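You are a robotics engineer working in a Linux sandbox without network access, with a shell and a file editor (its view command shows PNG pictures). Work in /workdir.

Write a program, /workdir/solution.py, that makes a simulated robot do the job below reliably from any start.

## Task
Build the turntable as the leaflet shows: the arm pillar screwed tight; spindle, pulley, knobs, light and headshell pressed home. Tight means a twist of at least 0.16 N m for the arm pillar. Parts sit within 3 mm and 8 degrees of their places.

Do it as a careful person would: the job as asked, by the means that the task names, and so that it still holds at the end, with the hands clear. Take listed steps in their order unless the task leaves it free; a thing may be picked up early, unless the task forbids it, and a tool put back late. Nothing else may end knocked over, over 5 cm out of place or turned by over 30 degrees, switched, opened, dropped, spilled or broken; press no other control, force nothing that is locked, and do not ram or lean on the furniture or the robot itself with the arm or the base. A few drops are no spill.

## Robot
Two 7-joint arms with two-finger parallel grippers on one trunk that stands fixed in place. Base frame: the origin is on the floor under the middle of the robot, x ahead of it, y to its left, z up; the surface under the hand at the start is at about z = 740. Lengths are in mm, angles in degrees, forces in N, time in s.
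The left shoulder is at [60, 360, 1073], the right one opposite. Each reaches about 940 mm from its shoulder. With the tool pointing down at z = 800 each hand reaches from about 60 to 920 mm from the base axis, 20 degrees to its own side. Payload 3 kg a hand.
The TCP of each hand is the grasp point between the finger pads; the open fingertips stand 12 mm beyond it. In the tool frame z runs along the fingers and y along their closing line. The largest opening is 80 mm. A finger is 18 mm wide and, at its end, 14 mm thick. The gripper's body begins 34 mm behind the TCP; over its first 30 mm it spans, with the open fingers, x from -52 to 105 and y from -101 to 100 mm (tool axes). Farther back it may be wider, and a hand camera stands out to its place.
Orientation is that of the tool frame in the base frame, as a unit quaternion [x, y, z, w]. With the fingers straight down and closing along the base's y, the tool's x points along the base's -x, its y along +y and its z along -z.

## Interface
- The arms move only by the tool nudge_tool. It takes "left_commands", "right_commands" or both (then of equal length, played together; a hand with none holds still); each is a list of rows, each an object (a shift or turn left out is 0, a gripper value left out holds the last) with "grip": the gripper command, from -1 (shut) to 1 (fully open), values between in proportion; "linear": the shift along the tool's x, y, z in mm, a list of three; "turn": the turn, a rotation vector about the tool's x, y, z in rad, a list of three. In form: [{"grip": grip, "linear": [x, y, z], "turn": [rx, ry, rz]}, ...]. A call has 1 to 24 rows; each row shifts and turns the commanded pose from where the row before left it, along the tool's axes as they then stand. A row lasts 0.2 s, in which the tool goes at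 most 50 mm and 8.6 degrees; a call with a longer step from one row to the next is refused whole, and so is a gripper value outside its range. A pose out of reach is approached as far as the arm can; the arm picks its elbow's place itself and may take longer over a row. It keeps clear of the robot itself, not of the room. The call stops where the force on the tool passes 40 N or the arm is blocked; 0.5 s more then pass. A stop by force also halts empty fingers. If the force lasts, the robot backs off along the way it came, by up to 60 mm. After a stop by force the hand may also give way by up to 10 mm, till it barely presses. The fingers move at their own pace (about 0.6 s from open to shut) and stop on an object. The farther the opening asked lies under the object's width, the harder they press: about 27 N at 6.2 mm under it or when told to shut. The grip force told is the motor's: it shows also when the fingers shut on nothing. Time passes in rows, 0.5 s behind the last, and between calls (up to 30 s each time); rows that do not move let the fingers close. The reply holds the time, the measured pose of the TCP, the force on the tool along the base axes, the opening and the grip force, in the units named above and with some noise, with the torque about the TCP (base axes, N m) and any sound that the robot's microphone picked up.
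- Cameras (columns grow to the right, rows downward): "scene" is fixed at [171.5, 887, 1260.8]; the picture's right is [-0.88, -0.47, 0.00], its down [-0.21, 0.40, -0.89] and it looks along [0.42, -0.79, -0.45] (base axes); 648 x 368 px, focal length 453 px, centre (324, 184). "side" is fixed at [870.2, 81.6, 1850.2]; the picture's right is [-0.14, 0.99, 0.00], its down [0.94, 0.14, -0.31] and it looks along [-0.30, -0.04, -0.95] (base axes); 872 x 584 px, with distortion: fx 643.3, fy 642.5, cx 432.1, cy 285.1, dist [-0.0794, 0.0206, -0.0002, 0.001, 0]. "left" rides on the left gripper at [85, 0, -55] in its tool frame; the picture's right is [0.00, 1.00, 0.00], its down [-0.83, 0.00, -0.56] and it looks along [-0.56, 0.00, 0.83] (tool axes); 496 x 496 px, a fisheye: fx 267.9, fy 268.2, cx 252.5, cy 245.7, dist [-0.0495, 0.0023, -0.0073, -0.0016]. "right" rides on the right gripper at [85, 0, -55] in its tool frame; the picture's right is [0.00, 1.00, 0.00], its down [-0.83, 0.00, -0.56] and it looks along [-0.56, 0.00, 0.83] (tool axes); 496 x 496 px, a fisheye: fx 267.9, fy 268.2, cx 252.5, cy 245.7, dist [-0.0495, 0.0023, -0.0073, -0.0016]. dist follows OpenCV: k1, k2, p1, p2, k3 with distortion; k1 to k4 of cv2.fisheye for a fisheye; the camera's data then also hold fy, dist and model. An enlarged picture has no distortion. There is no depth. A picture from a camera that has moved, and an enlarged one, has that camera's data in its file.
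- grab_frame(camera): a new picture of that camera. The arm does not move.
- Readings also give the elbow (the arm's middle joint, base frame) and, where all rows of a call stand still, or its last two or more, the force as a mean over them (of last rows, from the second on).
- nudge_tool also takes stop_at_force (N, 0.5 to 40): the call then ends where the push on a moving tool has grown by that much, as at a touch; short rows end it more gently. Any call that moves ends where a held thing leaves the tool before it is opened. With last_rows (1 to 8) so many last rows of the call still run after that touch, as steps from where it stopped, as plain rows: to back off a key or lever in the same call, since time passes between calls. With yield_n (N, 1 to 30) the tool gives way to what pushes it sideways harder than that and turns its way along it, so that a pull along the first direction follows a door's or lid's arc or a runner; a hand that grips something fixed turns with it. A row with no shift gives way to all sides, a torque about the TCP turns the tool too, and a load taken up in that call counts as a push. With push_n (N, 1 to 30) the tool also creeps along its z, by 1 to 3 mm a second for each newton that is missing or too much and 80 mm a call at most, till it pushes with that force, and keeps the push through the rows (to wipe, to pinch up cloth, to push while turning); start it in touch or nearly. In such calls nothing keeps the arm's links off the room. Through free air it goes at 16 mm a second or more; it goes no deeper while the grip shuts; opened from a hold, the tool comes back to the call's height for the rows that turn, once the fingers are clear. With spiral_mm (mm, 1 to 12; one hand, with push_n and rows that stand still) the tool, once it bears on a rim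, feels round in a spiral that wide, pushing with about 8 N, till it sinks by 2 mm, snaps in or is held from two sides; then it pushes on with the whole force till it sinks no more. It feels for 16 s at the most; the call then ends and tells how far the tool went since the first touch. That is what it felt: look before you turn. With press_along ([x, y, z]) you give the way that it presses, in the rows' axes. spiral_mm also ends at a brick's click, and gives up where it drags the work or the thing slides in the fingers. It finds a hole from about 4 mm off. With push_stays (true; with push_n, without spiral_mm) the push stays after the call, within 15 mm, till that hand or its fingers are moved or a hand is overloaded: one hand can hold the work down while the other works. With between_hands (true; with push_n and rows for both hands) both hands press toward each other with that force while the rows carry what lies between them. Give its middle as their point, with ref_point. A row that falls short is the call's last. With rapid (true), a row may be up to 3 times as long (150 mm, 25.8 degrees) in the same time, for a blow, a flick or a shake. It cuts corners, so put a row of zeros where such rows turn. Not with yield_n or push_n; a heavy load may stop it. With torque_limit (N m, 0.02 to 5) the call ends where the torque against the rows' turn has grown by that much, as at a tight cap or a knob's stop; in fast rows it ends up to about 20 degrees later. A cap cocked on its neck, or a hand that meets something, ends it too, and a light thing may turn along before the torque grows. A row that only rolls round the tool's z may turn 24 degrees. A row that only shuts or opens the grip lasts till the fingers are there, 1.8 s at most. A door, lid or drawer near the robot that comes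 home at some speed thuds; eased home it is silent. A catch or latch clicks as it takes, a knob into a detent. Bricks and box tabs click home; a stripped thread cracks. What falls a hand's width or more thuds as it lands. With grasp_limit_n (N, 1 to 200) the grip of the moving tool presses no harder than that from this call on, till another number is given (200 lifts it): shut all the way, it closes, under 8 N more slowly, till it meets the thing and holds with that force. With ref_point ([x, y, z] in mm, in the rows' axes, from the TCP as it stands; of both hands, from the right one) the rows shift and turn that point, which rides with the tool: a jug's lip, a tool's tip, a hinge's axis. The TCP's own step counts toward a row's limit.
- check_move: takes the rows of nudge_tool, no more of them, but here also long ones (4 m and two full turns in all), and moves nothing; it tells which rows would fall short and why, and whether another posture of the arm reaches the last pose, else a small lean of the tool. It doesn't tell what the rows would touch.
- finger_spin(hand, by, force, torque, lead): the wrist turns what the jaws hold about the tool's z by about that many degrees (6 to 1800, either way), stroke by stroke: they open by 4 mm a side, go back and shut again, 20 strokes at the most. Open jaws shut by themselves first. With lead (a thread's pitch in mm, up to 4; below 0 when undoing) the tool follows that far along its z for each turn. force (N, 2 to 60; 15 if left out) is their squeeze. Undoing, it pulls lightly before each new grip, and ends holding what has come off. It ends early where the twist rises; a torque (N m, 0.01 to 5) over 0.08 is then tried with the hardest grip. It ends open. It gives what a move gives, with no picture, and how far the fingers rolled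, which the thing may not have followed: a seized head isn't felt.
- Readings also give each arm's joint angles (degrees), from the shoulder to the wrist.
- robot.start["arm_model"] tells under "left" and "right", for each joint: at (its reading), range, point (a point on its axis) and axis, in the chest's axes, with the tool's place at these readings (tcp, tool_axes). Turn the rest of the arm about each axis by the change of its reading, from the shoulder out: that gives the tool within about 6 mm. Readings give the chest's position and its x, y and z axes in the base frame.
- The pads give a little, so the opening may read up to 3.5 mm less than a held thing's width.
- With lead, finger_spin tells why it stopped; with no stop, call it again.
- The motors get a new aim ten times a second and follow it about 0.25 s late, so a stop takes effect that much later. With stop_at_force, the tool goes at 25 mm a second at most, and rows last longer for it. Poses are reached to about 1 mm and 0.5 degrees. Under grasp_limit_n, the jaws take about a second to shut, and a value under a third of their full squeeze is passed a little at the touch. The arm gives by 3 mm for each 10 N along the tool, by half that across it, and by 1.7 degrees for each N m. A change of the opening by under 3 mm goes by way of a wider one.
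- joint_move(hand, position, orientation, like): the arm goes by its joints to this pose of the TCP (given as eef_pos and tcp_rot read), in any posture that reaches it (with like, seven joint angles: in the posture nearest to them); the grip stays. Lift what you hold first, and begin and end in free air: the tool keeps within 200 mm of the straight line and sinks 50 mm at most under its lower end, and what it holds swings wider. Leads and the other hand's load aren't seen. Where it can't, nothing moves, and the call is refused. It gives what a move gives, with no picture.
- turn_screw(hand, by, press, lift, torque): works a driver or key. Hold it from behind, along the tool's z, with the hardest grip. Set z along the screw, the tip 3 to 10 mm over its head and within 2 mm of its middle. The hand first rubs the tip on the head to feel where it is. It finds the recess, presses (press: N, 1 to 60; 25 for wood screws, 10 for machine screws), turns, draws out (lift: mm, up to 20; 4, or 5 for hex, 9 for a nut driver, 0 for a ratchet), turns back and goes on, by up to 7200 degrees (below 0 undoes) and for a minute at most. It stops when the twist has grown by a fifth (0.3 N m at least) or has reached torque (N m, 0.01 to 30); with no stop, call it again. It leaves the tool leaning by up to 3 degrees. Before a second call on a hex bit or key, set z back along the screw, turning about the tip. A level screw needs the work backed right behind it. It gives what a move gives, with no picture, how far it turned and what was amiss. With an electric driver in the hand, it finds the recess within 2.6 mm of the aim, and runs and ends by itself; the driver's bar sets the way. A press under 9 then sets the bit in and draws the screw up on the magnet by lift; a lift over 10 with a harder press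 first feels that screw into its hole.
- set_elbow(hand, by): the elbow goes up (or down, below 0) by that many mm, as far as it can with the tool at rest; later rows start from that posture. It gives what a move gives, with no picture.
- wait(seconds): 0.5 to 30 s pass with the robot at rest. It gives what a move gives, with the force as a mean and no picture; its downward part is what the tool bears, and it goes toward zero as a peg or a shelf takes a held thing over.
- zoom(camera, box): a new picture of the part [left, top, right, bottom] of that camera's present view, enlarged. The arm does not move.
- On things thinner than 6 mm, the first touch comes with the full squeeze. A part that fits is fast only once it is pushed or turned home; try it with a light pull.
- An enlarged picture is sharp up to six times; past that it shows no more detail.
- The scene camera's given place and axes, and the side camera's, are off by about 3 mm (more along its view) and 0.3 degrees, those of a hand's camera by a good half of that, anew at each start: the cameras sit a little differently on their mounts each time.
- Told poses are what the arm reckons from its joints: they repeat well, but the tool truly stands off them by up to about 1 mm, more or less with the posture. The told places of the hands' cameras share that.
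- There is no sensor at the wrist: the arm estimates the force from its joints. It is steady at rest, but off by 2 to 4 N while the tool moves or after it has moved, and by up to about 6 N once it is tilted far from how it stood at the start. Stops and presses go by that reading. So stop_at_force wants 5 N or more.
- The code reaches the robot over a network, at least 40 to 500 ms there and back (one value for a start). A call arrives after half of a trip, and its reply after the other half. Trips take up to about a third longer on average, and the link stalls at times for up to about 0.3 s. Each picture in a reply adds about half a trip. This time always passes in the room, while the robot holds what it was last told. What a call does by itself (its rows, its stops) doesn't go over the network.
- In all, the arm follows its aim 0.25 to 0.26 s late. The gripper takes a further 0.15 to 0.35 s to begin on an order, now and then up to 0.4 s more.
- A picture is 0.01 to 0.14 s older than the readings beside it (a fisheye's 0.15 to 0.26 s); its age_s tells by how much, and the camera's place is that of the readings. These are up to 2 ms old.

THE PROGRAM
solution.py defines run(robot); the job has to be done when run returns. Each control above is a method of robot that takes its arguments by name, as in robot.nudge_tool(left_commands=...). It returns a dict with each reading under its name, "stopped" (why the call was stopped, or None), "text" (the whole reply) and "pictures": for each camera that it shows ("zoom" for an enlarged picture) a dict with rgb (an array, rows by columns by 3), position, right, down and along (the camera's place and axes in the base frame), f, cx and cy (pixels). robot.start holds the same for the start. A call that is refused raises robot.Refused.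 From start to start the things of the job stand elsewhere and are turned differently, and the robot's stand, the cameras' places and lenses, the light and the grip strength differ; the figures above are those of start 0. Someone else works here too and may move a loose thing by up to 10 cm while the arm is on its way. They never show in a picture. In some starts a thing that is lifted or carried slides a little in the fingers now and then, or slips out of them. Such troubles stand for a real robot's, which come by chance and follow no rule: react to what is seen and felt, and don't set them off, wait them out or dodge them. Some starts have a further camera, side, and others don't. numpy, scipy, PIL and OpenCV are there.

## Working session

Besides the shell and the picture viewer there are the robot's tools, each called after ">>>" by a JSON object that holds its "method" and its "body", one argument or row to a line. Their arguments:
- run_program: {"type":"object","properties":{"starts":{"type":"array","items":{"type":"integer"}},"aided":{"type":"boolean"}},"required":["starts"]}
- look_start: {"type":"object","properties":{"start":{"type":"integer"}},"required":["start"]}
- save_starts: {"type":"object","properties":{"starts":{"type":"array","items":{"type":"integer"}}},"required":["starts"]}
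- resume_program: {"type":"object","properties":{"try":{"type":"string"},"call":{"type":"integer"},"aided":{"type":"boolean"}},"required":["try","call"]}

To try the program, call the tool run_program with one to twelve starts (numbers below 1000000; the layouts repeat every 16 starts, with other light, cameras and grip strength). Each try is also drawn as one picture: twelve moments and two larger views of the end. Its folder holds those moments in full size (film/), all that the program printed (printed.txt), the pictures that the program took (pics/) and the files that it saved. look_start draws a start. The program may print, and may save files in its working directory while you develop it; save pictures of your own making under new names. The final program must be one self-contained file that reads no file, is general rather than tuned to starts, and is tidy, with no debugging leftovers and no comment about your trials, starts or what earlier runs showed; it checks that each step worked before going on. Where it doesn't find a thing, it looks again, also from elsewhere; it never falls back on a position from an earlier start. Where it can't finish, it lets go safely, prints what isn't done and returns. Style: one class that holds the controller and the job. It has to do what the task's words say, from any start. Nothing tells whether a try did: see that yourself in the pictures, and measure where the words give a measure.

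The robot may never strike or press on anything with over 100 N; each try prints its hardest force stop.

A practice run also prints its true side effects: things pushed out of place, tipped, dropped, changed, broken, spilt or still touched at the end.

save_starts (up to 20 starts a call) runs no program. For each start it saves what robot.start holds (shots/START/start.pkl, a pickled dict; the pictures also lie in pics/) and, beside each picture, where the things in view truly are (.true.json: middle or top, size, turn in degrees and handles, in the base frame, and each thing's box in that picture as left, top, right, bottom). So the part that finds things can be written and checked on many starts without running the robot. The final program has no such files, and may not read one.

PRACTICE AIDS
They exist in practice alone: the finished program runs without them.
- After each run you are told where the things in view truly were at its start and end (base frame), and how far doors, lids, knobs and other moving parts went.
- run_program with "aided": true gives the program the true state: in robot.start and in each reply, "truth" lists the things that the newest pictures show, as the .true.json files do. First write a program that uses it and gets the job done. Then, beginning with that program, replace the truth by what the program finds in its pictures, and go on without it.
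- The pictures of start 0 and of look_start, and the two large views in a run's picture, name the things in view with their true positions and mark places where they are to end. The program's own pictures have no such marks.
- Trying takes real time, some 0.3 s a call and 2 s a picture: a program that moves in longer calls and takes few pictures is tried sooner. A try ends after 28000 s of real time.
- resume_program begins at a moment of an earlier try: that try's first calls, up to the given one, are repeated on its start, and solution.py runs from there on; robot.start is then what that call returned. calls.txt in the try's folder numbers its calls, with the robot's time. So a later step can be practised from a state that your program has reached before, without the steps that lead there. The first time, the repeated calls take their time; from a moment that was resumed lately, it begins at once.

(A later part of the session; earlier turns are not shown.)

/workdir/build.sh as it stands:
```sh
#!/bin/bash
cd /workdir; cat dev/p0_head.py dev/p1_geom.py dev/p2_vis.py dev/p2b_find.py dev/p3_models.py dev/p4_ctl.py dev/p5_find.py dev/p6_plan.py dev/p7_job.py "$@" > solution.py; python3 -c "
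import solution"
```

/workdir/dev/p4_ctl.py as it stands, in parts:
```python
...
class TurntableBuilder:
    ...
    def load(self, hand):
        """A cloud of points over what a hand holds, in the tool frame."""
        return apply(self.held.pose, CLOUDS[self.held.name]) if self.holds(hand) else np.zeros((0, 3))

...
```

```bash
cd /workdir && cat dev/p3_models.py
```

```text
# ---------------------------------------------------------------- the kit (mm)

def peg(radius, height, at):
    return lathe([(radius, 0), (radius, height - 1), (radius - 1, height)], (*at, 0))


PLINTH_HEIGHT, HOLDER_HEIGHT = 44.1, 20.0
PLINTH = [box((-140, 140), (-105, 105), (-PLINTH_HEIGHT, 0), 10),
          ring(5.28, (-40, 8, 0)), ring(3.28, (20, -89, 0)), box((94.7, 105.3), (-19.3, -14.7), (0, 0)),
          peg(2, 12, (-83.2, 33.2)), peg(3, 14.7, (-69, 58.3)), peg(3, 12.7, (-120, -79)),
          peg(3, 12.7, (62, -81)), peg(4, 11.8, (100, 58)),
          *(ring(2.6, (x, y, 1.2)) for x, y in ((-128, 93), (128, 93), (128, -93), (-85, -96)))]
HOLDER = [box((-55, 55), (-100, 100), (-HOLDER_HEIGHT, 0), 4), ring(3.7, (-30, -70, 0)), ring(5.75, (-30, 70, 0))]
LEAFLET_SLOPE = pose((0, 0, 5), turn("x", 60))
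LEAFLET = moved([box((-212, 212), (0, 301), (0, 0))], LEAFLET_SLOPE)
LEAFLET_BOARD = moved([box((-212, 212), (0, 301), (-5, -1))], LEAFLET_SLOPE)
KNOB = [lathe([(9.37, 0), (9.43, 12.9), (9.37, 16.5), (7.89, 18)]), ring(3.3, (0, 0, 0))]


def part(shape, seat, entry, grasp, width, fit="loose", way=(0, 0, -1), turns=None, spins=(90,), rises=(0, 3), span=0):
    """One part of the kit.

    seat: its place on the plinth. entry, way: how far and in which direction it slides to get there.
    grasp, width: where the pads hold it and how far apart. fit: loose, press or screw.
    turns: the turns about its upright axis that look alike; None for a round part.
    spins, rises: from which sides and how much higher it can be held. span: its width above the grasp, if greater.
    """
    cloud, way = skin(shape, 3.0), np.array(way, float)
    lead = cloud[cloud @ way > (cloud @ way).max() - 0.1]
    return Data(shape=shape, seat=pose(seat), entry=entry, way=way, grasp=np.array(grasp, float), width=width,
                fit=fit, turns=turns, spins=spins, rises=rises, opening=max(width, span) + 10, cloud=cloud,
                mouth=seat + (lead.min(0) + lead.max(0)) / 2 - entry * way, spacing=len(cloud) ** 0.5 / 25)


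PARTS = {
    "motor pulley": part([lathe([(8.03, 0), (8.03, 11.6), (8.03, 13.8), (7.05, 14.8)]), ring(2.3, (0, 0, 0))],
                         (-83.2, 33.2, 0), 12, (0, 0, 13.5), 16, "press"),
    "idler wheel": part([lathe([(8.38, 0), (8.38, 3.8), (19.65, 3.8), (19.65, 10.6), (18.68, 11.67), (8.38, 11.67),
                                (8.38, 15)]), ring(3.25, (0, 0, 15.25))], (-69, 58.3, 0), 14.7, (0, 0, 13.5), 39),
    "spindle": part([lathe([(4, 0), (5, 1), (5, 16), (11, 16), (11, 27.8), (3.6, 27.8), (3.6, 70.5), (2.05, 72)])],
                    (-40, 8, -16), 16, (0, 0, 43), 7.5, "press", rises=(0, 8, 16)),
    "stylus light": part([lathe([(2.2, 0), (3, 0.8), (3, 11), (7, 11), (7, 41.3), (7, 47.4), (7, 49.8), (5.8, 51)])],
                         (20, -89, -11), 11, (0, 0, 34), 14, "press", rises=(0, 10)),
    "pitch knob": part(KNOB, (62, -81, 0), 12.7, (0, 0, 14.5), 18.7, "press"),
    "volume knob": part(KNOB, (-120, -79, 0), 12.7, (0, 0, 14.5), 18.7, "press"),
    "arm pillar": part([lathe([(14.7, 0), (14.83, 15.5), (9, 15.7), (9, 33.7), (4, 34), (4, 50.5), (2.5, 52)]),
                        ring(4.2, (0, 0, 0))], (100, 58, 0), 11.8, (0, 0, 20), 29.7, "screw"),
    "arm rest": part([box((-5, 5), (-2, 2), (0, 12)), box((-9, 9), (-7, 7), (12, 26), 1.2),
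                      box((-3.9, 3.9), (-3.9, 3.9), (26, 52.2)), box((-8.4, 8.4), (-4.8, 4.8), (52.2, 56.2)),
                      box((-8.4, -4.5), (-4.8, 4.8), (56.2, 65.3)), box((4.5, 8.4), (-4.8, 4.8), (56.2, 65.3))],
                     (100, -17, -12), 12, (0, 0, 41), 8, turns=(0, 180), spins=(90, 0), span=17),
    "platter": part([lathe([(82.5, 0), (82.5, 22.4), (79.9, 22.4), (79.9, 24.2), (18.5, 24.2), (18.5, 40)]),
                     ring(71.3, (0, 0, 24.2)), ring(45.6, (0, 0, 24.2)), ring(4.3, (0, 0, 40))],
                    (-40, 8, 3), 53, (0, 0, 37.5), 37),
    "record weight": part([lathe([(22.8, 0), (22.64, 6), (15.75, 6), (15.75, 20), (13.8, 22)]), ring(4, (0, 0, 0))],
                          (-40, 8, 43), 13, (0, 0, 19.5), 31.4),
    "tonearm": part([lathe([(12, 0), (12, 18.7), (12, 23), (9, 26)]),
                     lathe([(6.4, -105), (6.4, -94.2), (6.4, -91), (4, -91), (4, 43), (3, 44)], (0, 0, 14), "y")],
                    (100, 58, 34), 18, (0, 0, 15), 24, turns=(0,), spins=(90, -90)),
    "headshell": part([box((-7.6, 7.6), (-20, 8.8), (0, 5.9), 1), box((-8.1, 8.1), (-19.1, 8), (5.9, 15.1)),
                       box((-8.9, 8.9), (-23.3, 9.8), (15.1, 18.8), 1),
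                       lathe([(6, 7), (6, 14.5), (3, 14.5), (3, 22.8), (2.2, 23.6)], (0, 0, 14.9), "y"),
                       ring(2.1, (-5.6, -5.8, 19)), ring(2.1, (5.6, -5.8, 19))],
                      (100, -61.5, 33.1), 9, (0, -5, 15.5), 18, "press", (0, 1, 0), (0,), (90, -90)),
    "counterweight": part([box((-11, 11), (-8.8, 8.8), (0, 22), 3, "y"),
                           ring(4.3, (0, -8.8, 11), "y"), ring(4.3, (0, 8.8, 11), "y")],
                          (100, 86, 37), 25, (0, 0, 14), 22, "loose", (0, -1, 0), (0, 180)),
}
SHAPES = {"plinth": PLINTH, "holder": HOLDER, "leaflet": LEAFLET, **{n: p.shape for n, p in PARTS.items()}}
CLOUDS = {"plinth": skin(PLINTH, 6), "holder": skin(HOLDER, 6), "leaflet": skin(LEAFLET, 8),
          **{n: p.cloud for n, p in PARTS.items()}}
LEAFLET_STAND = np.vstack([CLOUDS["leaflet"], [(x, y, z) for x in (-212, 212) for y in range(0, 200, 8)
                                               for z in range(0, min(5 + 7 * y // 4, 266), 8)]])
WALL = np.array(list(itertools.product([0], range(-700, 900, 12), range(740, 1200, 12))))
IN_HOLDER = {"arm rest": pose((-30, 0, -12)), "tonearm": pose((30, 39.5, 0))}
SLENDER = ("spindle", "stylus light", "arm rest")
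HOLLOW = ("motor pulley", "pitch knob", "volume knob")
LEVEL_FACES = {"plinth": 0.0, "holder": 0.0, "platter": 24.2}

# Typical log brightness, redness and blueness.
GOLD, STEEL, BLACK, WHITE = (4.2, 0.29, -0.79), (4.55, 0.11, -0.2), (3.7, 0.06, -0.08), (4.9, 0.07, -0.1)
COLOURS = {"plinth": (4.4, -0.47, -0.03), "holder": (4.55, 0.2, -0.33), "leaflet": (4.65, 0.04, -0.09),
           "motor pulley": GOLD, "idler wheel": (4.25, 0.62, -0.2), "spindle": STEEL, "stylus light": STEEL,
           "pitch knob": (4.2, 0.9, -0.2), "volume knob": WHITE, "arm pillar": BLACK, "arm rest": BLACK,
           "platter": (4.18, 0.06, -0.06), "record weight": GOLD, "tonearm": STEEL, "headshell": (4.55, 0.53, -0.56),
           "counterweight": (4.4, 0.05, -0.08)}
COLOUR_SPREAD = (0.5, 0.2, 0.3)
ARM_REST_EDGES = 0.7  # The other edges of the arm rest are black on black.
CERTAIN, LIKELY = 0.4, 0.27


def bounds(name, where):
    """The middle of a thing at a pose and the radius of a ball round it."""
    low, high = CLOUDS[name].min(0), CLOUDS[name].max(0)
    return apply(where, (low + high) / 2), norm(high - low) / 2


def lying(where):
    """Whether a part at a pose is neither upright nor upside down."""
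    return 20 < lean_of(where) < 160


def look_alikes(name, where):
    """The poses of a part that look the same as one, as far as a hand can make use of them."""
    if lying(where):
        return [where]
    return where @ np.array([upright(0, 0, 0, angle) for angle in PARTS[name].turns or range(0, 360, 8)])


def laid(name, rotation):
    """The pose at which a part so turned has its middle over the origin and its lowest point at its height."""
    x, y, _ = rotation @ bounds(name, np.eye(4))[0]
    return pose((-x, -y, -(CLOUDS[name] @ rotation[2]).min()), rotation)


@functools.cache
def resting_poses(name):
    """The poses in which a part stays put on a level face, the upright one first."""
    part, rotations = PARTS[name], [np.eye(3)]
    grid = np.random.default_rng(0).uniform(part.cloud.min(0), part.cloud.max(0), (40000, 3))
    centre = grid[np.any([inside(solid, grid, 0) for solid in part.shape], axis=0)].mean(0)
    for axis in "xy" if part.turns else "y":
        turned = [turn(axis, angle) for angle in range(360)]
        heights = np.array([((centre - part.cloud) @ rotation[2]).max() for rotation in turned])
        steady = (heights == minimum_filter1d(heights, 25, mode="wrap")) & (heights < 2.4 * heights.min())
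        rotations += [turned[angle] for angle in np.flatnonzero(steady) if (part.turns or angle <= 180)
                      and all(turned[angle][2] @ other[2] < 0.998 for other in rotations)]
    return [laid(name, rotation) for rotation in rotations]


# ---------------------------------------------------------------- the hands (mm, tool frame)

TABLE, OVERHEAD = 740.0, 1035.0
SLIDING = (0.2, 0.2, 3.0, 0.3, 3.0, 0.3)
STIFFNESS, TWIST = 2.5, 0.26
SIDES, OTHER = {"left": 1, "right": -1}, {"left": "right", "right": "left"}
TABLE_AREA = np.array([(200, -640), (1130, 760)])
SURVEY = {"left": np.array([(380, 400), (380, 130), (630, 130), (880, 130), (880, 400), (880, 700), (630, 400)]),
          "right": np.array([(380, -360), (380, -130), (630, -130), (880, -130), (880, -360), (630, -360)])}
CAMERA_AT = np.array([85.0, 0.0, -55.0])
CAMERA_ALONG = unit(np.array([-85.0, 0.0, 125.0]))
CAMERA_AXES = np.array([(0, 1, 0), np.cross(CAMERA_ALONG, (0, 1, 0)), CAMERA_ALONG])
PALM = box((-24, 32), (-101, 101), (-110, -34))
HOUSING = [PALM, box((-53, -24), (-16, 16), (-110, -44)), box((32, 106), (-17, 17), (-110, -49)),
           box((-62, 62), (-62, 62), (-290, -110))]
HOUSING_CORNERS = skin(HOUSING, 999)
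FINGERTIPS = np.array([(x, y, 12) for x in (-9, 9) for y in (-25, 25)])


def fingers(opening):
    """The blocks that make up both fingers at an opening."""
    return [box(xs, sorted(side * (opening / 2 + np.array(ys))), zs) for side in (-1, 1) for xs, ys, zs in (
        ((-9, 9), (0, 14.5), (-6, 12)), ((-10, 10), (8, 21), (-17, -6)), ((-11, 11), (0, 27), (-34, -26)),
        ((-11, 11), (14, 27), (-26, -17)))]


def pad_edges(opening):
    """The sharp edges of both pads as the hand's own camera sees them."""
    lines = []
    for side in (-1, 1):
        inner, joint, outer = side * (opening / 2 + np.array([0.5, 8.24, 9.34]))
        across = sorted((inner, outer))
        lines += [box((8.72, 8.72), (outer, outer), (-6, 7.5)), box((-8.72, 8.72), (joint, joint), (-6, -6)),
                  box((-8.72, -8.72), across, (-6, -6)), box((8.72, 8.72), across, (8.89, 8.89))]
    return lines


def hand_clearance(tool, opening, cloud):
    """The least distances from a cloud of points to the housing and to the fingers of a hand."""
    local = apply(inv(tool), cloud)
    local = local[(np.abs(local[:, :2]) < 130).all(1) & (local[:, 2] < 30)]
    by_fingers = (np.abs(local[:, :2]) < (30, 90)).all(1) & (local[:, 2] < 10.5)
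    return clearance(HOUSING, local), clearance(fingers(opening), local[by_fingers])


def letting_go(name, grasp):
    """The opening at which a hand comes clear of a part."""
    return max(PARTS[name].opening, grasp.width + 10)


@functools.cache
def grasps(name, steepest):
    """The ways to hold an upright part, the plainest first.

    hold is the hand's pose in the part's frame. A squat round part may also be taken with the hand to one side
    of it (take) and opened wider, so that the closing fingers draw it away from what stands beside it.
    """
    part, found = PARTS[name], []
    room = 0 if part.turns or name in SLENDER else min(18, 40 - part.opening / 2)
    manners = {(0, 14, 0), (0, 0, 2)} | {(aside, 2 * room, 2 + 0.7 * room) for aside in (room, -room)}
    for tilt, spin, rise, short in itertools.product(range(-steepest, steepest + 1, 5), part.spins, part.rises, (0, 5)):
        dip = (12 - short) * math.cos(math.radians(tilt)) + 9 * math.sin(math.radians(abs(tilt))) - 12
        hold = hand_pose(part.grasp + UP * (rise + max(dip, 0)), spin, tilt) @ pose((0, 0, -short))
        if (abs(tilt) >= 30 or not short) and clearance(HOUSING, apply(inv(hold), part.cloud)) > 1.5:
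            found += [Data(hold=hold, take=hold @ pose((0, aside, 0)), width=part.width, opening=part.opening + wider,
                           firm=True, cost=(tilt / 10) ** 2 + abs(tilt) / 5 + rise / 3 + short + cost)
                      for aside, wider, cost in sorted(manners)]
    return sorted(found, key=lambda grasp: grasp.cost)


def level_axes(where):
    """The directions of a pose's axes, either way, that lie about level."""
    return [sign * where[:3, axis] for axis in range(3) for sign in (1, -1) if abs(where[2, axis]) < 0.3]


def low_grasps(name, where, firm):
    """The ways to hold a part as it lies, with the fingertips clear of the ground, the firmest first.

    Firm ones have the pads square on the part; the others, from any side, only serve to shift it.
    """
    step = max(3.0, bounds(name, where)[1] / 14)
    points, found = apply(where, skin(PARTS[name].shape, step / 3)), []
    middle, floor = points.mean(0), points[:, 2].min()
    lifts = np.arange(0, 0.55 * np.ptp(points[:, 2]), 1.5 * step)
    headings = [math.degrees(math.atan2(-x, y)) for x, y, _ in level_axes(where)]
    for heading in headings if firm else sum(headings[:1]) + np.arange(0, 360, 10):
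        ahead = turn("z", heading)[:, 0]
        span = (points - middle) @ ahead
        for tilt, along, lift in itertools.product(range(-55, 31, 5 if firm else 11),
                                                   np.arange(span.min(), span.max(), step * (1 if firm else 2)), lifts):
            tool = hand_pose(middle + along * ahead, heading, tilt)
            tool[2, 3] += floor + 1.5 + lift - apply(tool, FINGERTIPS)[:, 2].min()
            local = apply(inv(tool), points)
            off_pad = np.maximum(np.abs(local[:, 0]), np.abs(local[:, 2] - 3))
            between, beside = local[off_pad < 7.5], local[off_pad < 10.5, 1]
            if not len(between) or not np.ptp(beside) - (0.4 if firm else 4) < np.ptp(between[:, 1]) < 66:
                continue
            low, high = between[:, 1].min(), between[:, 1].max()
            touch = min(norm(np.ptp(between[np.abs(between[:, 1] - y) < 0.25], axis=0)) for y in (low, high))
            tool, local = tool @ pose((0, (low + high) / 2, 0)), local - (0, (low + high) / 2, 0)
            if ((touch > 3.5 or not firm) and clearance(HOUSING, local[::5]) > 2
                    and clearance(fingers(high - low)[1::4], local) > 1):
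                hold = inv(where) @ tool
                found.append(Data(hold=hold, take=hold, width=high - low, opening=high - low + 14, firm=firm,
                                  cost=40 / np.clip(touch, 3, 12) + abs(along) / 10 + abs(tilt) / 20))
    return sorted(found, key=lambda grasp: grasp.cost)
```

```bash
cd /workdir && ./build.sh dev/dbg.py && cat lg.py
```

```text
import sys,re,glob
for a in sys.argv[1:]:
    r,*s=a.split(':')
    for d in sorted(glob.glob(f'runs/{int(r):03d}_start{s[0] if s else "*"}')):
        print('==',d); L=open(d+'/log.txt').read().replace('np.float64','').split('\n'); out=[]
        for i,l in enumerate(L):
            l=re.sub(r'\.0\b','',l).replace("'",'')
            if 'INSPECT' in l:
                m=re.match(r'(#\d+) +INSPECT (\D+) \[.*?\] -> (\S+) (.*?) (\{.*)?$',l)
                tr=re.search(r'centre: (\[.*?\]), tilt: (\d+)',l)
                out.append(f"{m[1]} insp {m[2].split()[-1]} {m[3]} {m[4]} true {tr[1] if tr else ''} {tr[2] if tr else ''}" if m else l[:150])
            elif re.search('DROP|SETBACK|GIVE|SPIRAL',l): out.append(l[:130])
            elif 'SURVEY' in l: out.append(re.sub(r'\[\[.*?\]\]','',l)[:200])
            elif ' plan ' in l and ('final False' in l or float(l.split('cost ')[1].split()[0])>12): out.append(re.sub(r'\.0\b','',L[i-1].split(None,2)[2])+' '+l[:125])
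            elif 'stopped=' in l and 'stopped=None' not in l and 'finger_spin' not in l: out.append(l[:140])
        print('\n'.join(out))
```

>>> {"method": "run_program", "body": {
  "starts": [9,6,13,1],
  "aided": true
}}

```text
start 9: the program ran to its end; ended at 1143 s after 673 calls; force stops 0; side effects: none; picture: runs/020_start9/film.png
truly, at the start (base frame, mm): turntable plinth middle [655.0, 87.0, 769.0], turned -82.0 degrees; idler wheel middle [739.0, 432.0, 747.0], turned -176.0 degrees; platter middle [545.0, 392.0, 760.0], turned -117.0 degrees; record weight middle [932.0, -210.0, 751.0], turned -51.0 degrees; arm rest middle [536.0, -117.0, 781.0], turned -87.0 degrees; tonearm middle [549.0, -176.0, 773.0], turned -87.0 degrees; counterweight middle [705.0, -235.0, 751.0], turned -68.0 degrees; spindle middle [436.0, 80.0, 776.0], turned 74.0 degrees; motor pulley middle [694.0, 272.0, 748.0], turned -24.0 degrees; arm pillar middle [747.0, -308.0, 766.0], turned -72.0 degrees; headshell middle [575.0, -244.0, 750.0], turned -108.0 degrees; stylus light middle [512.0, -278.0, 765.0], turned 2.0 degrees; volume knob middle [683.0, 384.0, 749.0], turned 161.0 degrees; pitch knob middle [751.0, 334.0, 749.0], turned 66.0 degrees; turntable parts holder middle [537.0, -147.0, 757.0], turned -87.0 degrees; leaflet middle [904.0, 68.0, 873.0], turned -92.0 degrees
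truly, at the end (base frame, mm): turntable plinth middle [654.0, 87.0, 769.0], turned -82.0 degrees; idler wheel middle [702.0, 163.0, 792.0], turned 159.0 degrees; platter middle [656.0, 128.0, 807.0], turned -143.0 degrees; record weight middle [656.0, 128.0, 838.0], turned -138.0 degrees; arm rest middle [651.0, -14.0, 805.0], turned -82.0 degrees; tonearm middle [695.0, -8.0, 831.0], turned -82.0 degrees; counterweight middle [753.0, 0.0, 832.0], turned -82.0 degrees; spindle middle [656.0, 128.0, 804.0], turned 86.0 degrees; motor pulley middle [675.0, 174.0, 792.0], turned 22.0 degrees; arm pillar middle [725.0, -4.0, 810.0], turned -46.0 degrees; headshell middle [607.0, -20.0, 827.0], turned -82.0 degrees; stylus light middle [568.0, 55.0, 799.0], turned 23.0 degrees; volume knob middle [559.0, 195.0, 793.0], turned 144.0 degrees; pitch knob middle [582.0, 14.0, 793.0], turned 55.0 degrees; yellow filter middle [535.0, 555.0, 748.0], turned -90.0 degrees; red filter middle [565.0, 620.0, 748.0], turned -90.0 degrees
Setback: the right hand did not get where it should: it fell short.
The turntable is built.

start 6: the program ran to its end; ended at 1451 s after 860 calls; force stops 0; side effects: none; picture: runs/020_start6/film.png
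truly, at the start (base frame, mm): turntable plinth middle [561.0, 80.0, 769.0], turned 171.0 degrees; idler wheel middle [768.0, 182.0, 747.0], turned -32.0 degrees; platter middle [585.0, 341.0, 760.0], turned 70.0 degrees; record weight middle [375.0, -113.0, 751.0], turned -83.0 degrees; arm rest middle [639.0, -117.0, 781.0], turned -76.0 degrees; tonearm middle [663.0, -173.0, 773.0], turned -76.0 degrees; counterweight middle [625.0, -255.0, 751.0], turned -126.0 degrees; spindle middle [459.0, -289.0, 776.0], turned -174.0 degrees; motor pulley middle [744.0, 368.0, 748.0], turned 56.0 degrees; arm pillar middle [723.0, -274.0, 766.0], turned 16.0 degrees; headshell middle [584.0, -315.0, 750.0], turned -58.0 degrees; stylus light middle [498.0, -277.0, 765.0], turned 116.0 degrees; volume knob middle [907.0, 315.0, 749.0], turned 79.0 degrees; pitch knob middle [737.0, 411.0, 749.0], turned -82.0 degrees; turntable parts holder middle [647.0, -146.0, 757.0], turned -76.0 degrees; leaflet middle [909.0, 60.0, 873.0], turned -90.0 degrees
truly, at the end (base frame, mm): turntable plinth middle [559.0, 79.0, 769.0], turned 171.0 degrees; idler wheel middle [618.0, 11.0, 792.0], turned -132.0 degrees; platter middle [597.0, 65.0, 807.0], turned 40.0 degrees; record weight middle [596.0, 65.0, 838.0], turned -79.0 degrees; arm rest middle [463.0, 112.0, 805.0], turned -9.0 degrees; tonearm middle [455.0, 68.0, 831.0], turned 170.0 degrees; counterweight middle [446.0, 9.0, 832.0], turned 159.0 degrees; spindle middle [597.0, 65.0, 804.0], turned -149.0 degrees; motor pulley middle [635.0, 33.0, 792.0], turned 10.0 degrees; arm pillar middle [451.0, 38.0, 810.0], turned 39.0 degrees; headshell middle [470.0, 156.0, 828.0], turned 170.0 degrees; stylus light middle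 [553.0, 170.0, 799.0], turned 142.0 degrees; volume knob middle [690.0, 138.0, 793.0], turned 78.0 degrees; pitch knob middle [510.0, 169.0, 793.0], turned -72.0 degrees; yellow filter middle [535.0, 555.0, 748.0], turned -90.0 degrees; red filter middle [565.0, 620.0, 748.0], turned -90.0 degrees
Setback: the arm pillar has slipped from the right hand.
Setback: the headshell has slipped from the right hand.
Setback: the counterweight has slipped from the right hand.
The turntable is built.

start 13: the program ran to its end; ended at 1274 s after 765 calls; force stops 0; side effects: none; picture: runs/020_start13/film.png
truly, at the start (base frame, mm): turntable plinth middle [696.0, 119.0, 769.0], turned 107.0 degrees; idler wheel middle [839.0, 466.0, 747.0], turned 123.0 degrees; platter middle [569.0, 405.0, 760.0], turned 84.0 degrees; record weight middle [551.0, -306.0, 751.0], turned 71.0 degrees; arm rest middle [637.0, -94.0, 781.0], turned -95.0 degrees; tonearm middle [642.0, -154.0, 773.0], turned -95.0 degrees; counterweight middle [657.0, -269.0, 751.0], turned -88.0 degrees; spindle middle [911.0, -193.0, 776.0], turned 175.0 degrees; motor pulley middle [715.0, 476.0, 748.0], turned -167.0 degrees; arm pillar middle [798.0, -223.0, 766.0], turned 68.0 degrees; headshell middle [450.0, -192.0, 750.0], turned -54.0 degrees; stylus light middle [517.0, 19.0, 765.0], turned -123.0 degrees; volume knob middle [923.0, 345.0, 749.0], turned 172.0 degrees; pitch knob middle [764.0, 400.0, 749.0], turned 179.0 degrees; turntable parts holder middle [635.0, -124.0, 757.0], turned -95.0 degrees
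truly, at the end (base frame, mm): turntable plinth middle [696.0, 119.0, 769.0], turned 107.0 degrees; idler wheel middle [660.0, 36.0, 792.0], turned 85.0 degrees; platter middle [700.0, 79.0, 807.0], turned 54.0 degrees; record weight middle [700.0, 78.0, 838.0], turned 101.0 degrees; arm rest middle [682.0, 220.0, 805.0], turned -72.0 degrees; tonearm middle [640.0, 207.0, 831.0], turned 109.0 degrees; counterweight middle [584.0, 188.0, 832.0], turned 108.0 degrees; spindle middle [700.0, 78.0, 804.0], turned 171.0 degrees; motor pulley middle [689.0, 30.0, 792.0], turned 165.0 degrees; arm pillar middle [611.0, 197.0, 810.0], turned 127.0 degrees; headshell middle [724.0, 236.0, 827.0], turned 109.0 degrees; stylus light middle [775.0, 164.0, 799.0], turned -145.0 degrees; volume knob middle [807.0, 27.0, 793.0], turned 151.0 degrees; pitch knob middle [755.0, 202.0, 793.0], turned 157.0 degrees; yellow filter middle [585.0, 605.0, 748.0], turned -90.0 degrees; red filter middle [615.0, 670.0, 748.0], turned -90.0 degrees
Setback: the tonearm has slipped from the right hand.
Setback: the hand met something on its way down to the counterweight.
The turntable is built.

start 1: the program ran to its end; ended at 1016 s after 617 calls; force stops 0; side effects: none; picture: runs/020_start1/film.png
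truly, at the start (base frame, mm): turntable plinth middle [554.0, -28.0, 769.0], turned -172.0 degrees; idler wheel middle [867.0, 294.0, 747.0], turned 41.0 degrees; platter middle [604.0, 226.0, 760.0], turned 93.0 degrees; record weight middle [762.0, -97.0, 751.0], turned 49.0 degrees; arm rest middle [666.0, -256.0, 781.0], turned -84.0 degrees; tonearm middle [682.0, -315.0, 773.0], turned -84.0 degrees; counterweight middle [475.0, -318.0, 751.0], turned -99.0 degrees; spindle middle [484.0, -257.0, 776.0], turned -20.0 degrees; motor pulley middle [731.0, 204.0, 748.0], turned -14.0 degrees; arm pillar middle [547.0, -432.0, 766.0], turned -127.0 degrees; headshell middle [449.0, -368.0, 750.0], turned -107.0 degrees; stylus light middle [780.0, -21.0, 765.0], turned -87.0 degrees; volume knob middle [815.0, 390.0, 749.0], turned -146.0 degrees; pitch knob middle [875.0, 220.0, 749.0], turned -6.0 degrees; turntable parts holder middle [669.0, -286.0, 757.0], turned -84.0 degrees; yellow filter middle [535.0, 455.0, 748.0], turned -90.0 degrees
truly, at the end (base frame, mm): turntable plinth middle [553.0, -27.0, 769.0], turned -172.0 degrees; idler wheel middle [630.0, -75.0, 792.0], turned -44.0 degrees; platter middle [594.0, -29.0, 807.0], turned 74.0 degrees; record weight middle [593.0, -29.0, 838.0], turned 86.0 degrees; arm rest middle [452.0, -25.0, 805.0], turned 8.0 degrees; tonearm middle [458.0, -69.0, 831.0], turned -172.0 degrees; counterweight middle [467.0, -126.0, 832.0], turned 9.0 degrees; spindle middle [594.0, -29.0, 804.0], turned 0.0 degrees; motor pulley middle [640.0, -48.0, 792.0], turned -34.0 degrees; arm pillar middle [463.0, -99.0, 810.0], turned -78.0 degrees; headshell middle [446.0, 19.0, 827.0], turned -172.0 degrees; stylus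 light middle [520.0, 58.0, 799.0], turned -26.0 degrees; volume knob middle [660.0, 68.0, 793.0], turned -166.0 degrees; pitch knob middle [480.0, 44.0, 793.0], turned 31.0 degrees; blue filter middle [535.0, 590.0, 748.0], turned -90.0 degrees; yellow filter middle [535.0, 455.0, 748.0], turned -90.0 degrees
The turntable is built.
```

```bash
cd /workdir && python3 lg.py 20
```

```text
== runs/020_start1
#49 SURVEY 93s  doubtful [counterweight] missing [] off []
#122   nudge_tool stopped=stopped in row 2 (left hand): it sank and bears again, or is held from two sides; the commanded pose is now the me
#122   SPIRAL [[-0.5, 3.9, -13.9]]
lean 0 -> 0 width 19 open 43 #220   plan left cost 13.3 final True [-54, 15, 0] [-17, 15, -0] [0, 0, 16.4] [876, 220, 739] [480, 44, 784]
#562   nudge_tool stopped=stopped in row 2 (right hand): it sank and bears again, or is held from two sides; the commanded pose is now the m
#562   SPIRAL [[-0.4, -3.9, 0.3]]
#574 insp counterweight 0.61 ([474, -317.4, 751.6], 0) true [475, -318, 751] 90
== runs/020_start13
#49 SURVEY 91s  doubtful [] missing [] off []
#122   nudge_tool stopped=stopped in row 2 (left hand): it sank and bears again, or is held from two sides; the commanded pose is now the me
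#122   SPIRAL [[-1.3, 3, -14]]
lean 0 -> 0 width 8 open 32 #130   plan right cost 21.5 final True [34, 30, 0] [29, 30, -0] [0, 0, 45.9] [913, -195, 741] [700, 78, 768]
lean 0 -> 0 width 19 open 29 #263   plan left cost 38.1 final True [-30, 30, -0] [-51, 30, -0] [-0, -2.5, 21.8] [922, 344, 741] [806, 27, 784]
#344   nudge_tool stopped=stopped in row 2 (right hand): it sank and bears again, or is held from two sides; the commanded pose is now the m
#344   SPIRAL [[0.2, 0.7, -1.4]]
#514   nudge_tool stopped=stopped in row 8 (right hand): the held thing left the tool; the commanded pose is now the measured one heard=None
#515 SETBACK the tonearm has slipped from the right hand
#556 SURVEY 37s  doubtful [] missing [] off []
#563 insp tonearm 0.53 ([642.4, -154.5, 773.7], 0) true [642, -154, 773] 90
#600   nudge_tool stopped=stopped in row 2 (right hand): it sank and bears again, or is held from two sides; the commanded pose is now the m
#600   SPIRAL [[-1.2, 0.2, -15.5]]
#648   nudge_tool stopped=stopped in row 2 (left hand): it sank and bears again, or is held from two sides; the commanded pose is now the me
#648   SPIRAL [[-2.6, -0.5, 0]]
#666   nudge_tool stopped=stopped in row 8 (right hand): the force on the tool changed by as much as was asked; the commanded pose now lies 
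#666 SETBACK the hand met something on its way down to the counterweight
#708 SURVEY 22s  doubtful [] missing [] off []
#714 insp counterweight 0.66 ([659.1, -268.7, 751.2], 0) true [657, -269, 751] 90
== runs/020_start6
#49 SURVEY 93s  doubtful [] missing [] off []
#125   nudge_tool stopped=stopped in row 2 (left hand): it sank and bears again, or is held from two sides; the commanded pose is now the me
#125   SPIRAL [[0.3, 1.3, -12.4]]
lean 0 -> 0 width 19 open 65 #265   plan left cost 42.7 final True [-62, 30, -0] [-67, 30, -0] [18, -0, 20.4] [907, 315, 741] [692, 139, 784]
#325   nudge_tool stopped=stopped in row 8 (right hand): the held thing left the tool; the commanded pose is now the measured one heard=None
#326 SETBACK the arm pillar has slipped from the right hand
#368 SURVEY 50s  doubtful [] missing [] off []
#374 insp pillar 0.78 ([734.5, -276.4, 766.2], 0) true [735, -275, 766] 0
#591   nudge_tool stopped=stopped in row 2 (right hand): it sank and bears again, or is held from two sides; the commanded pose is now the m
#591   SPIRAL [[0.5, 0.8, -15]]
lean 0 -> 0 width 18 open 42 #599   plan right cost 5.1 final False [32, 0, 0] [-135, -0, 0] [0, -5, 15.5] [583, -317, 740] [400, -140, 740]
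#613   nudge_tool stopped=stopped in row 9 (right hand): the held thing left the tool; the commanded pose is now the measured one heard=None
#614 SETBACK the headshell has slipped from the right hand
#657 SURVEY 29s  doubtful [headshell] missing [headshell] off []
#662 insp headshell 0.44 ([472.7, -175.4, 748.5], 85) true [473, -174, 749] 90
lean 85 -> 5 width 47 open 61 #662   plan left cost 14 final False [-115, 30, 0] [-115, -50, -0] [-7.2, 0.2, 18.5] [468, -185, 748] [400, -141, 741]
#710 insp headshell 0.48 ([398.9, -141.2, 750.5], 0) true [399, -141, 750] 90
#771   nudge_tool stopped=stopped in row 13 (right hand): the held thing left the tool; the commanded pose is now the measured one heard=thu
#772 SETBACK the counterweight has slipped from the right hand
#813 SURVEY 24s  doubtful [] missing [] off []
#818 insp counterweight 0.75 ([685.9, -264.7, 751.1], 0) true [686, -264, 751] 90
== runs/020_start9
#49 SURVEY 95s  doubtful [headshell] missing [] off []
#124   nudge_tool stopped=stopped in row 2 (left hand): it sank and bears again, or is held from two sides; the commanded pose is now the me
#124   SPIRAL [[-3.2, 1.8, -13.9]]
lean 0 -> 0 width 31 open 77 #443   plan right cost 79.1 final True [-126, -55, -0] [144, -55, 0] [18, 4.1, 25.4] [934, -209, 739] [656, 127, 827]
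#510 SETBACK the right hand did not get where it should: it fell short
#584 insp headshell 0.43 ([575.8, -242.9, 750.3], 0) true [575, -244, 750] 90
```

View /workdir/runs/020_start6/film.png

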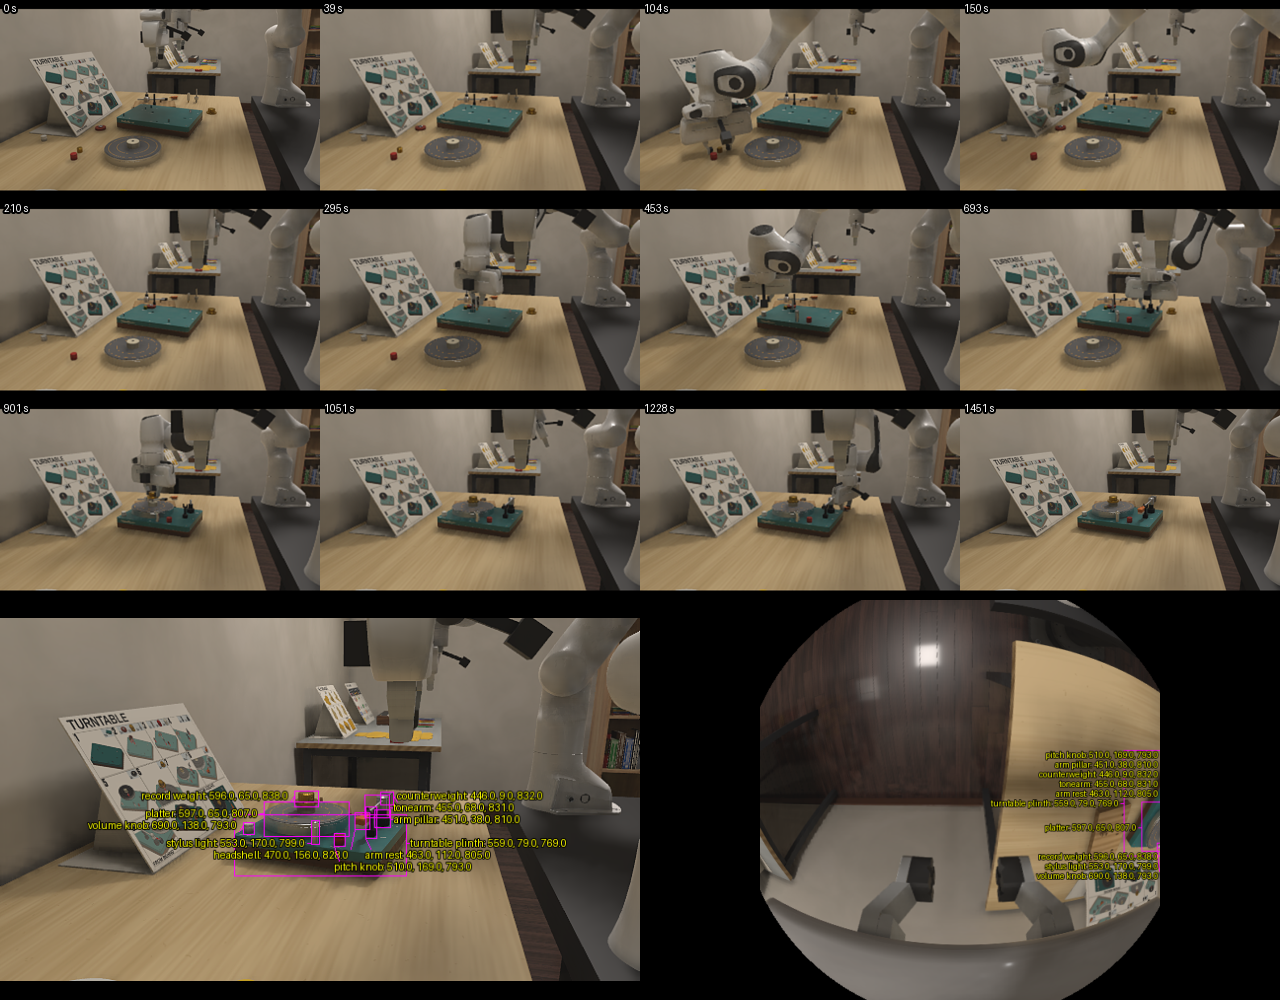

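```bash
cd /workdir && ls runs/020_start6 | grep -v '^f[0-9]' ; tail -12 runs/020_start6/log.txt | cut -c1-260; ls runs/020_start6/film; ls runs/020_start6/pics | tail -3; ls *.py
```

```text
calls.txt
film
film.png
log.txt
moves.txt
pics
printed.txt
seek374.pkl
seek657.pkl
seek662.pkl
seek710.pkl
seek818.pkl
solution.py
states.pkl
survey1.pkl
survey2.pkl
survey3.pkl
survey4.pkl
#821   f165 counterweight: 0.85 at [686.2, -264.8, 739.4] d [0.3, 0.5, -0.8] rot [0.1, 0.5, 0.4] err [0.2, -0.8, -0.6] tilt 90
#823   f166 counterweight: 0.46 at [685.7, -264.9, 740.0] d [-0.3, 0.2, -0.0] rot [-0.0, 0.0, -0.2] err [-0.3, -0.9, 0.0] tilt 90
#823   f167 counterweight: 0.56 at [685.8, -264.5, 739.5] d [-0.2, 0.7, -0.5] rot [0.4, 0.7, -0.1] err [-0.2, -0.5, -0.5] tilt 90
#831   f168 counterweight: 0.81 at [685.7, -264.6, 739.9] d [0.5, 0.3, -0.1] rot [-0.1, 0.1, 0.4] err [-0.3, -0.6, -0.1] tilt 90
#831   f169 counterweight: 0.80 at [686.0, -264.2, 739.5] d [0.8, 0.7, -0.6] rot [0.6, -0.4, 0.6] err [0.0, -0.2, -0.5] tilt 90
#833   f170 held counterweight: 0.77 at [686.0, -264.6, 739.8] d [-1.5, 0.1, 0.0] rot [0.0, -0.5, -0.3] err [-0.0, -0.6, -0.2] tilt 90
#833 INSTALL counterweight held=True sim 1406 real 2210
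#837   f171 plinth wide: 0.70 at [557.9, 78.9, 784.0] d [-0.4, -0.3, -0.1] rot [0.0, 0.0, 0.2] err [-1.1, -0.1, 0.0] tilt 0
#837   f172 plinth near: 0.78 at [557.9, 79.3, 784.0] d [-0.1, 0.4, 0.0] rot [-0.0, -0.0, -0.0] err [-1.1, 0.3, 0.0] tilt 0
#838   f173 held counterweight: 0.63 at [440.6, -18.5, 886.5] d [0.0, -0.0, -0.1] rot [-0.0, -0.3, 0.0] err [-0.4, -0.5, 0.5] tilt 90
#856   advance 29.8:0 28.4:1 27.1:1 25.9:0 24.6:1 22.9:2 21.7:1 17.5:1 13.1:1 9.2:1 5.6:1 4.1:1 2.8:0 0.4:-1 grip 21.8 43.9
#859   f174 seated counterweight: 0.83 at [444.9, 9.3, 820.6] d [-0.4, -0.2, -0.5] rot [0.3, 0.2, 0.2] err [-1.1, 0.3, -0.4] tilt 90
00_0s.png
01_39s.png
02_104s.png
03_150s.png
04_210s.png
05_295s.png
06_453s.png
07_693s.png
08_901s.png
09_1051s.png
10_1228s.png
11_1451s.png
895_zoom.png
916_zoom.json
916_zoom.png
fm.py
lg.py
solution.py
```

```bash
cd /workdir && python3 - <<'E'
import pickle,glob,cv2,numpy as np
for f in ['seek818.pkl']:
    d=pickle.load(open('runs/020_start6/'+f,'rb')); print(d[4])
d=pickle.load(open('runs/020_start13/seek714.pkl','rb')); print(d[4])
a=cv2.imread('runs/020_start6/f174.jpg'); b=cv2.imread('runs/020_start6/pics/916_zoom.png'); print(a.shape,b.shape)
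cv2.imwrite('pics/m1.png',np.hstack([a,b]) if a.shape==b.shape else b)
E
ls runs/020_start6/pics | tail -12
```

```text
{'name': 'counterweight', 'centre': [686.0, -264.0, 751.0], 'size': [22.0, 22.0, 18.0], 'yaw': -55.0, 'tilt': 90, 'foot_top_z': [740.0, 762.0]}
{'name': 'counterweight', 'centre': [657.0, -269.0, 751.0], 'size': [22.0, 22.0, 18.0], 'yaw': -88.0, 'tilt': 90, 'foot_top_z': [740.0, 762.0]}
(496, 496, 3) (496, 496, 3)
888_zoom.json
888_zoom.png
890_zoom.json
890_zoom.png
893_zoom.json
893_zoom.png
894_zoom.json
894_zoom.png
895_zoom.json
895_zoom.png
916_zoom.json
916_zoom.png
```

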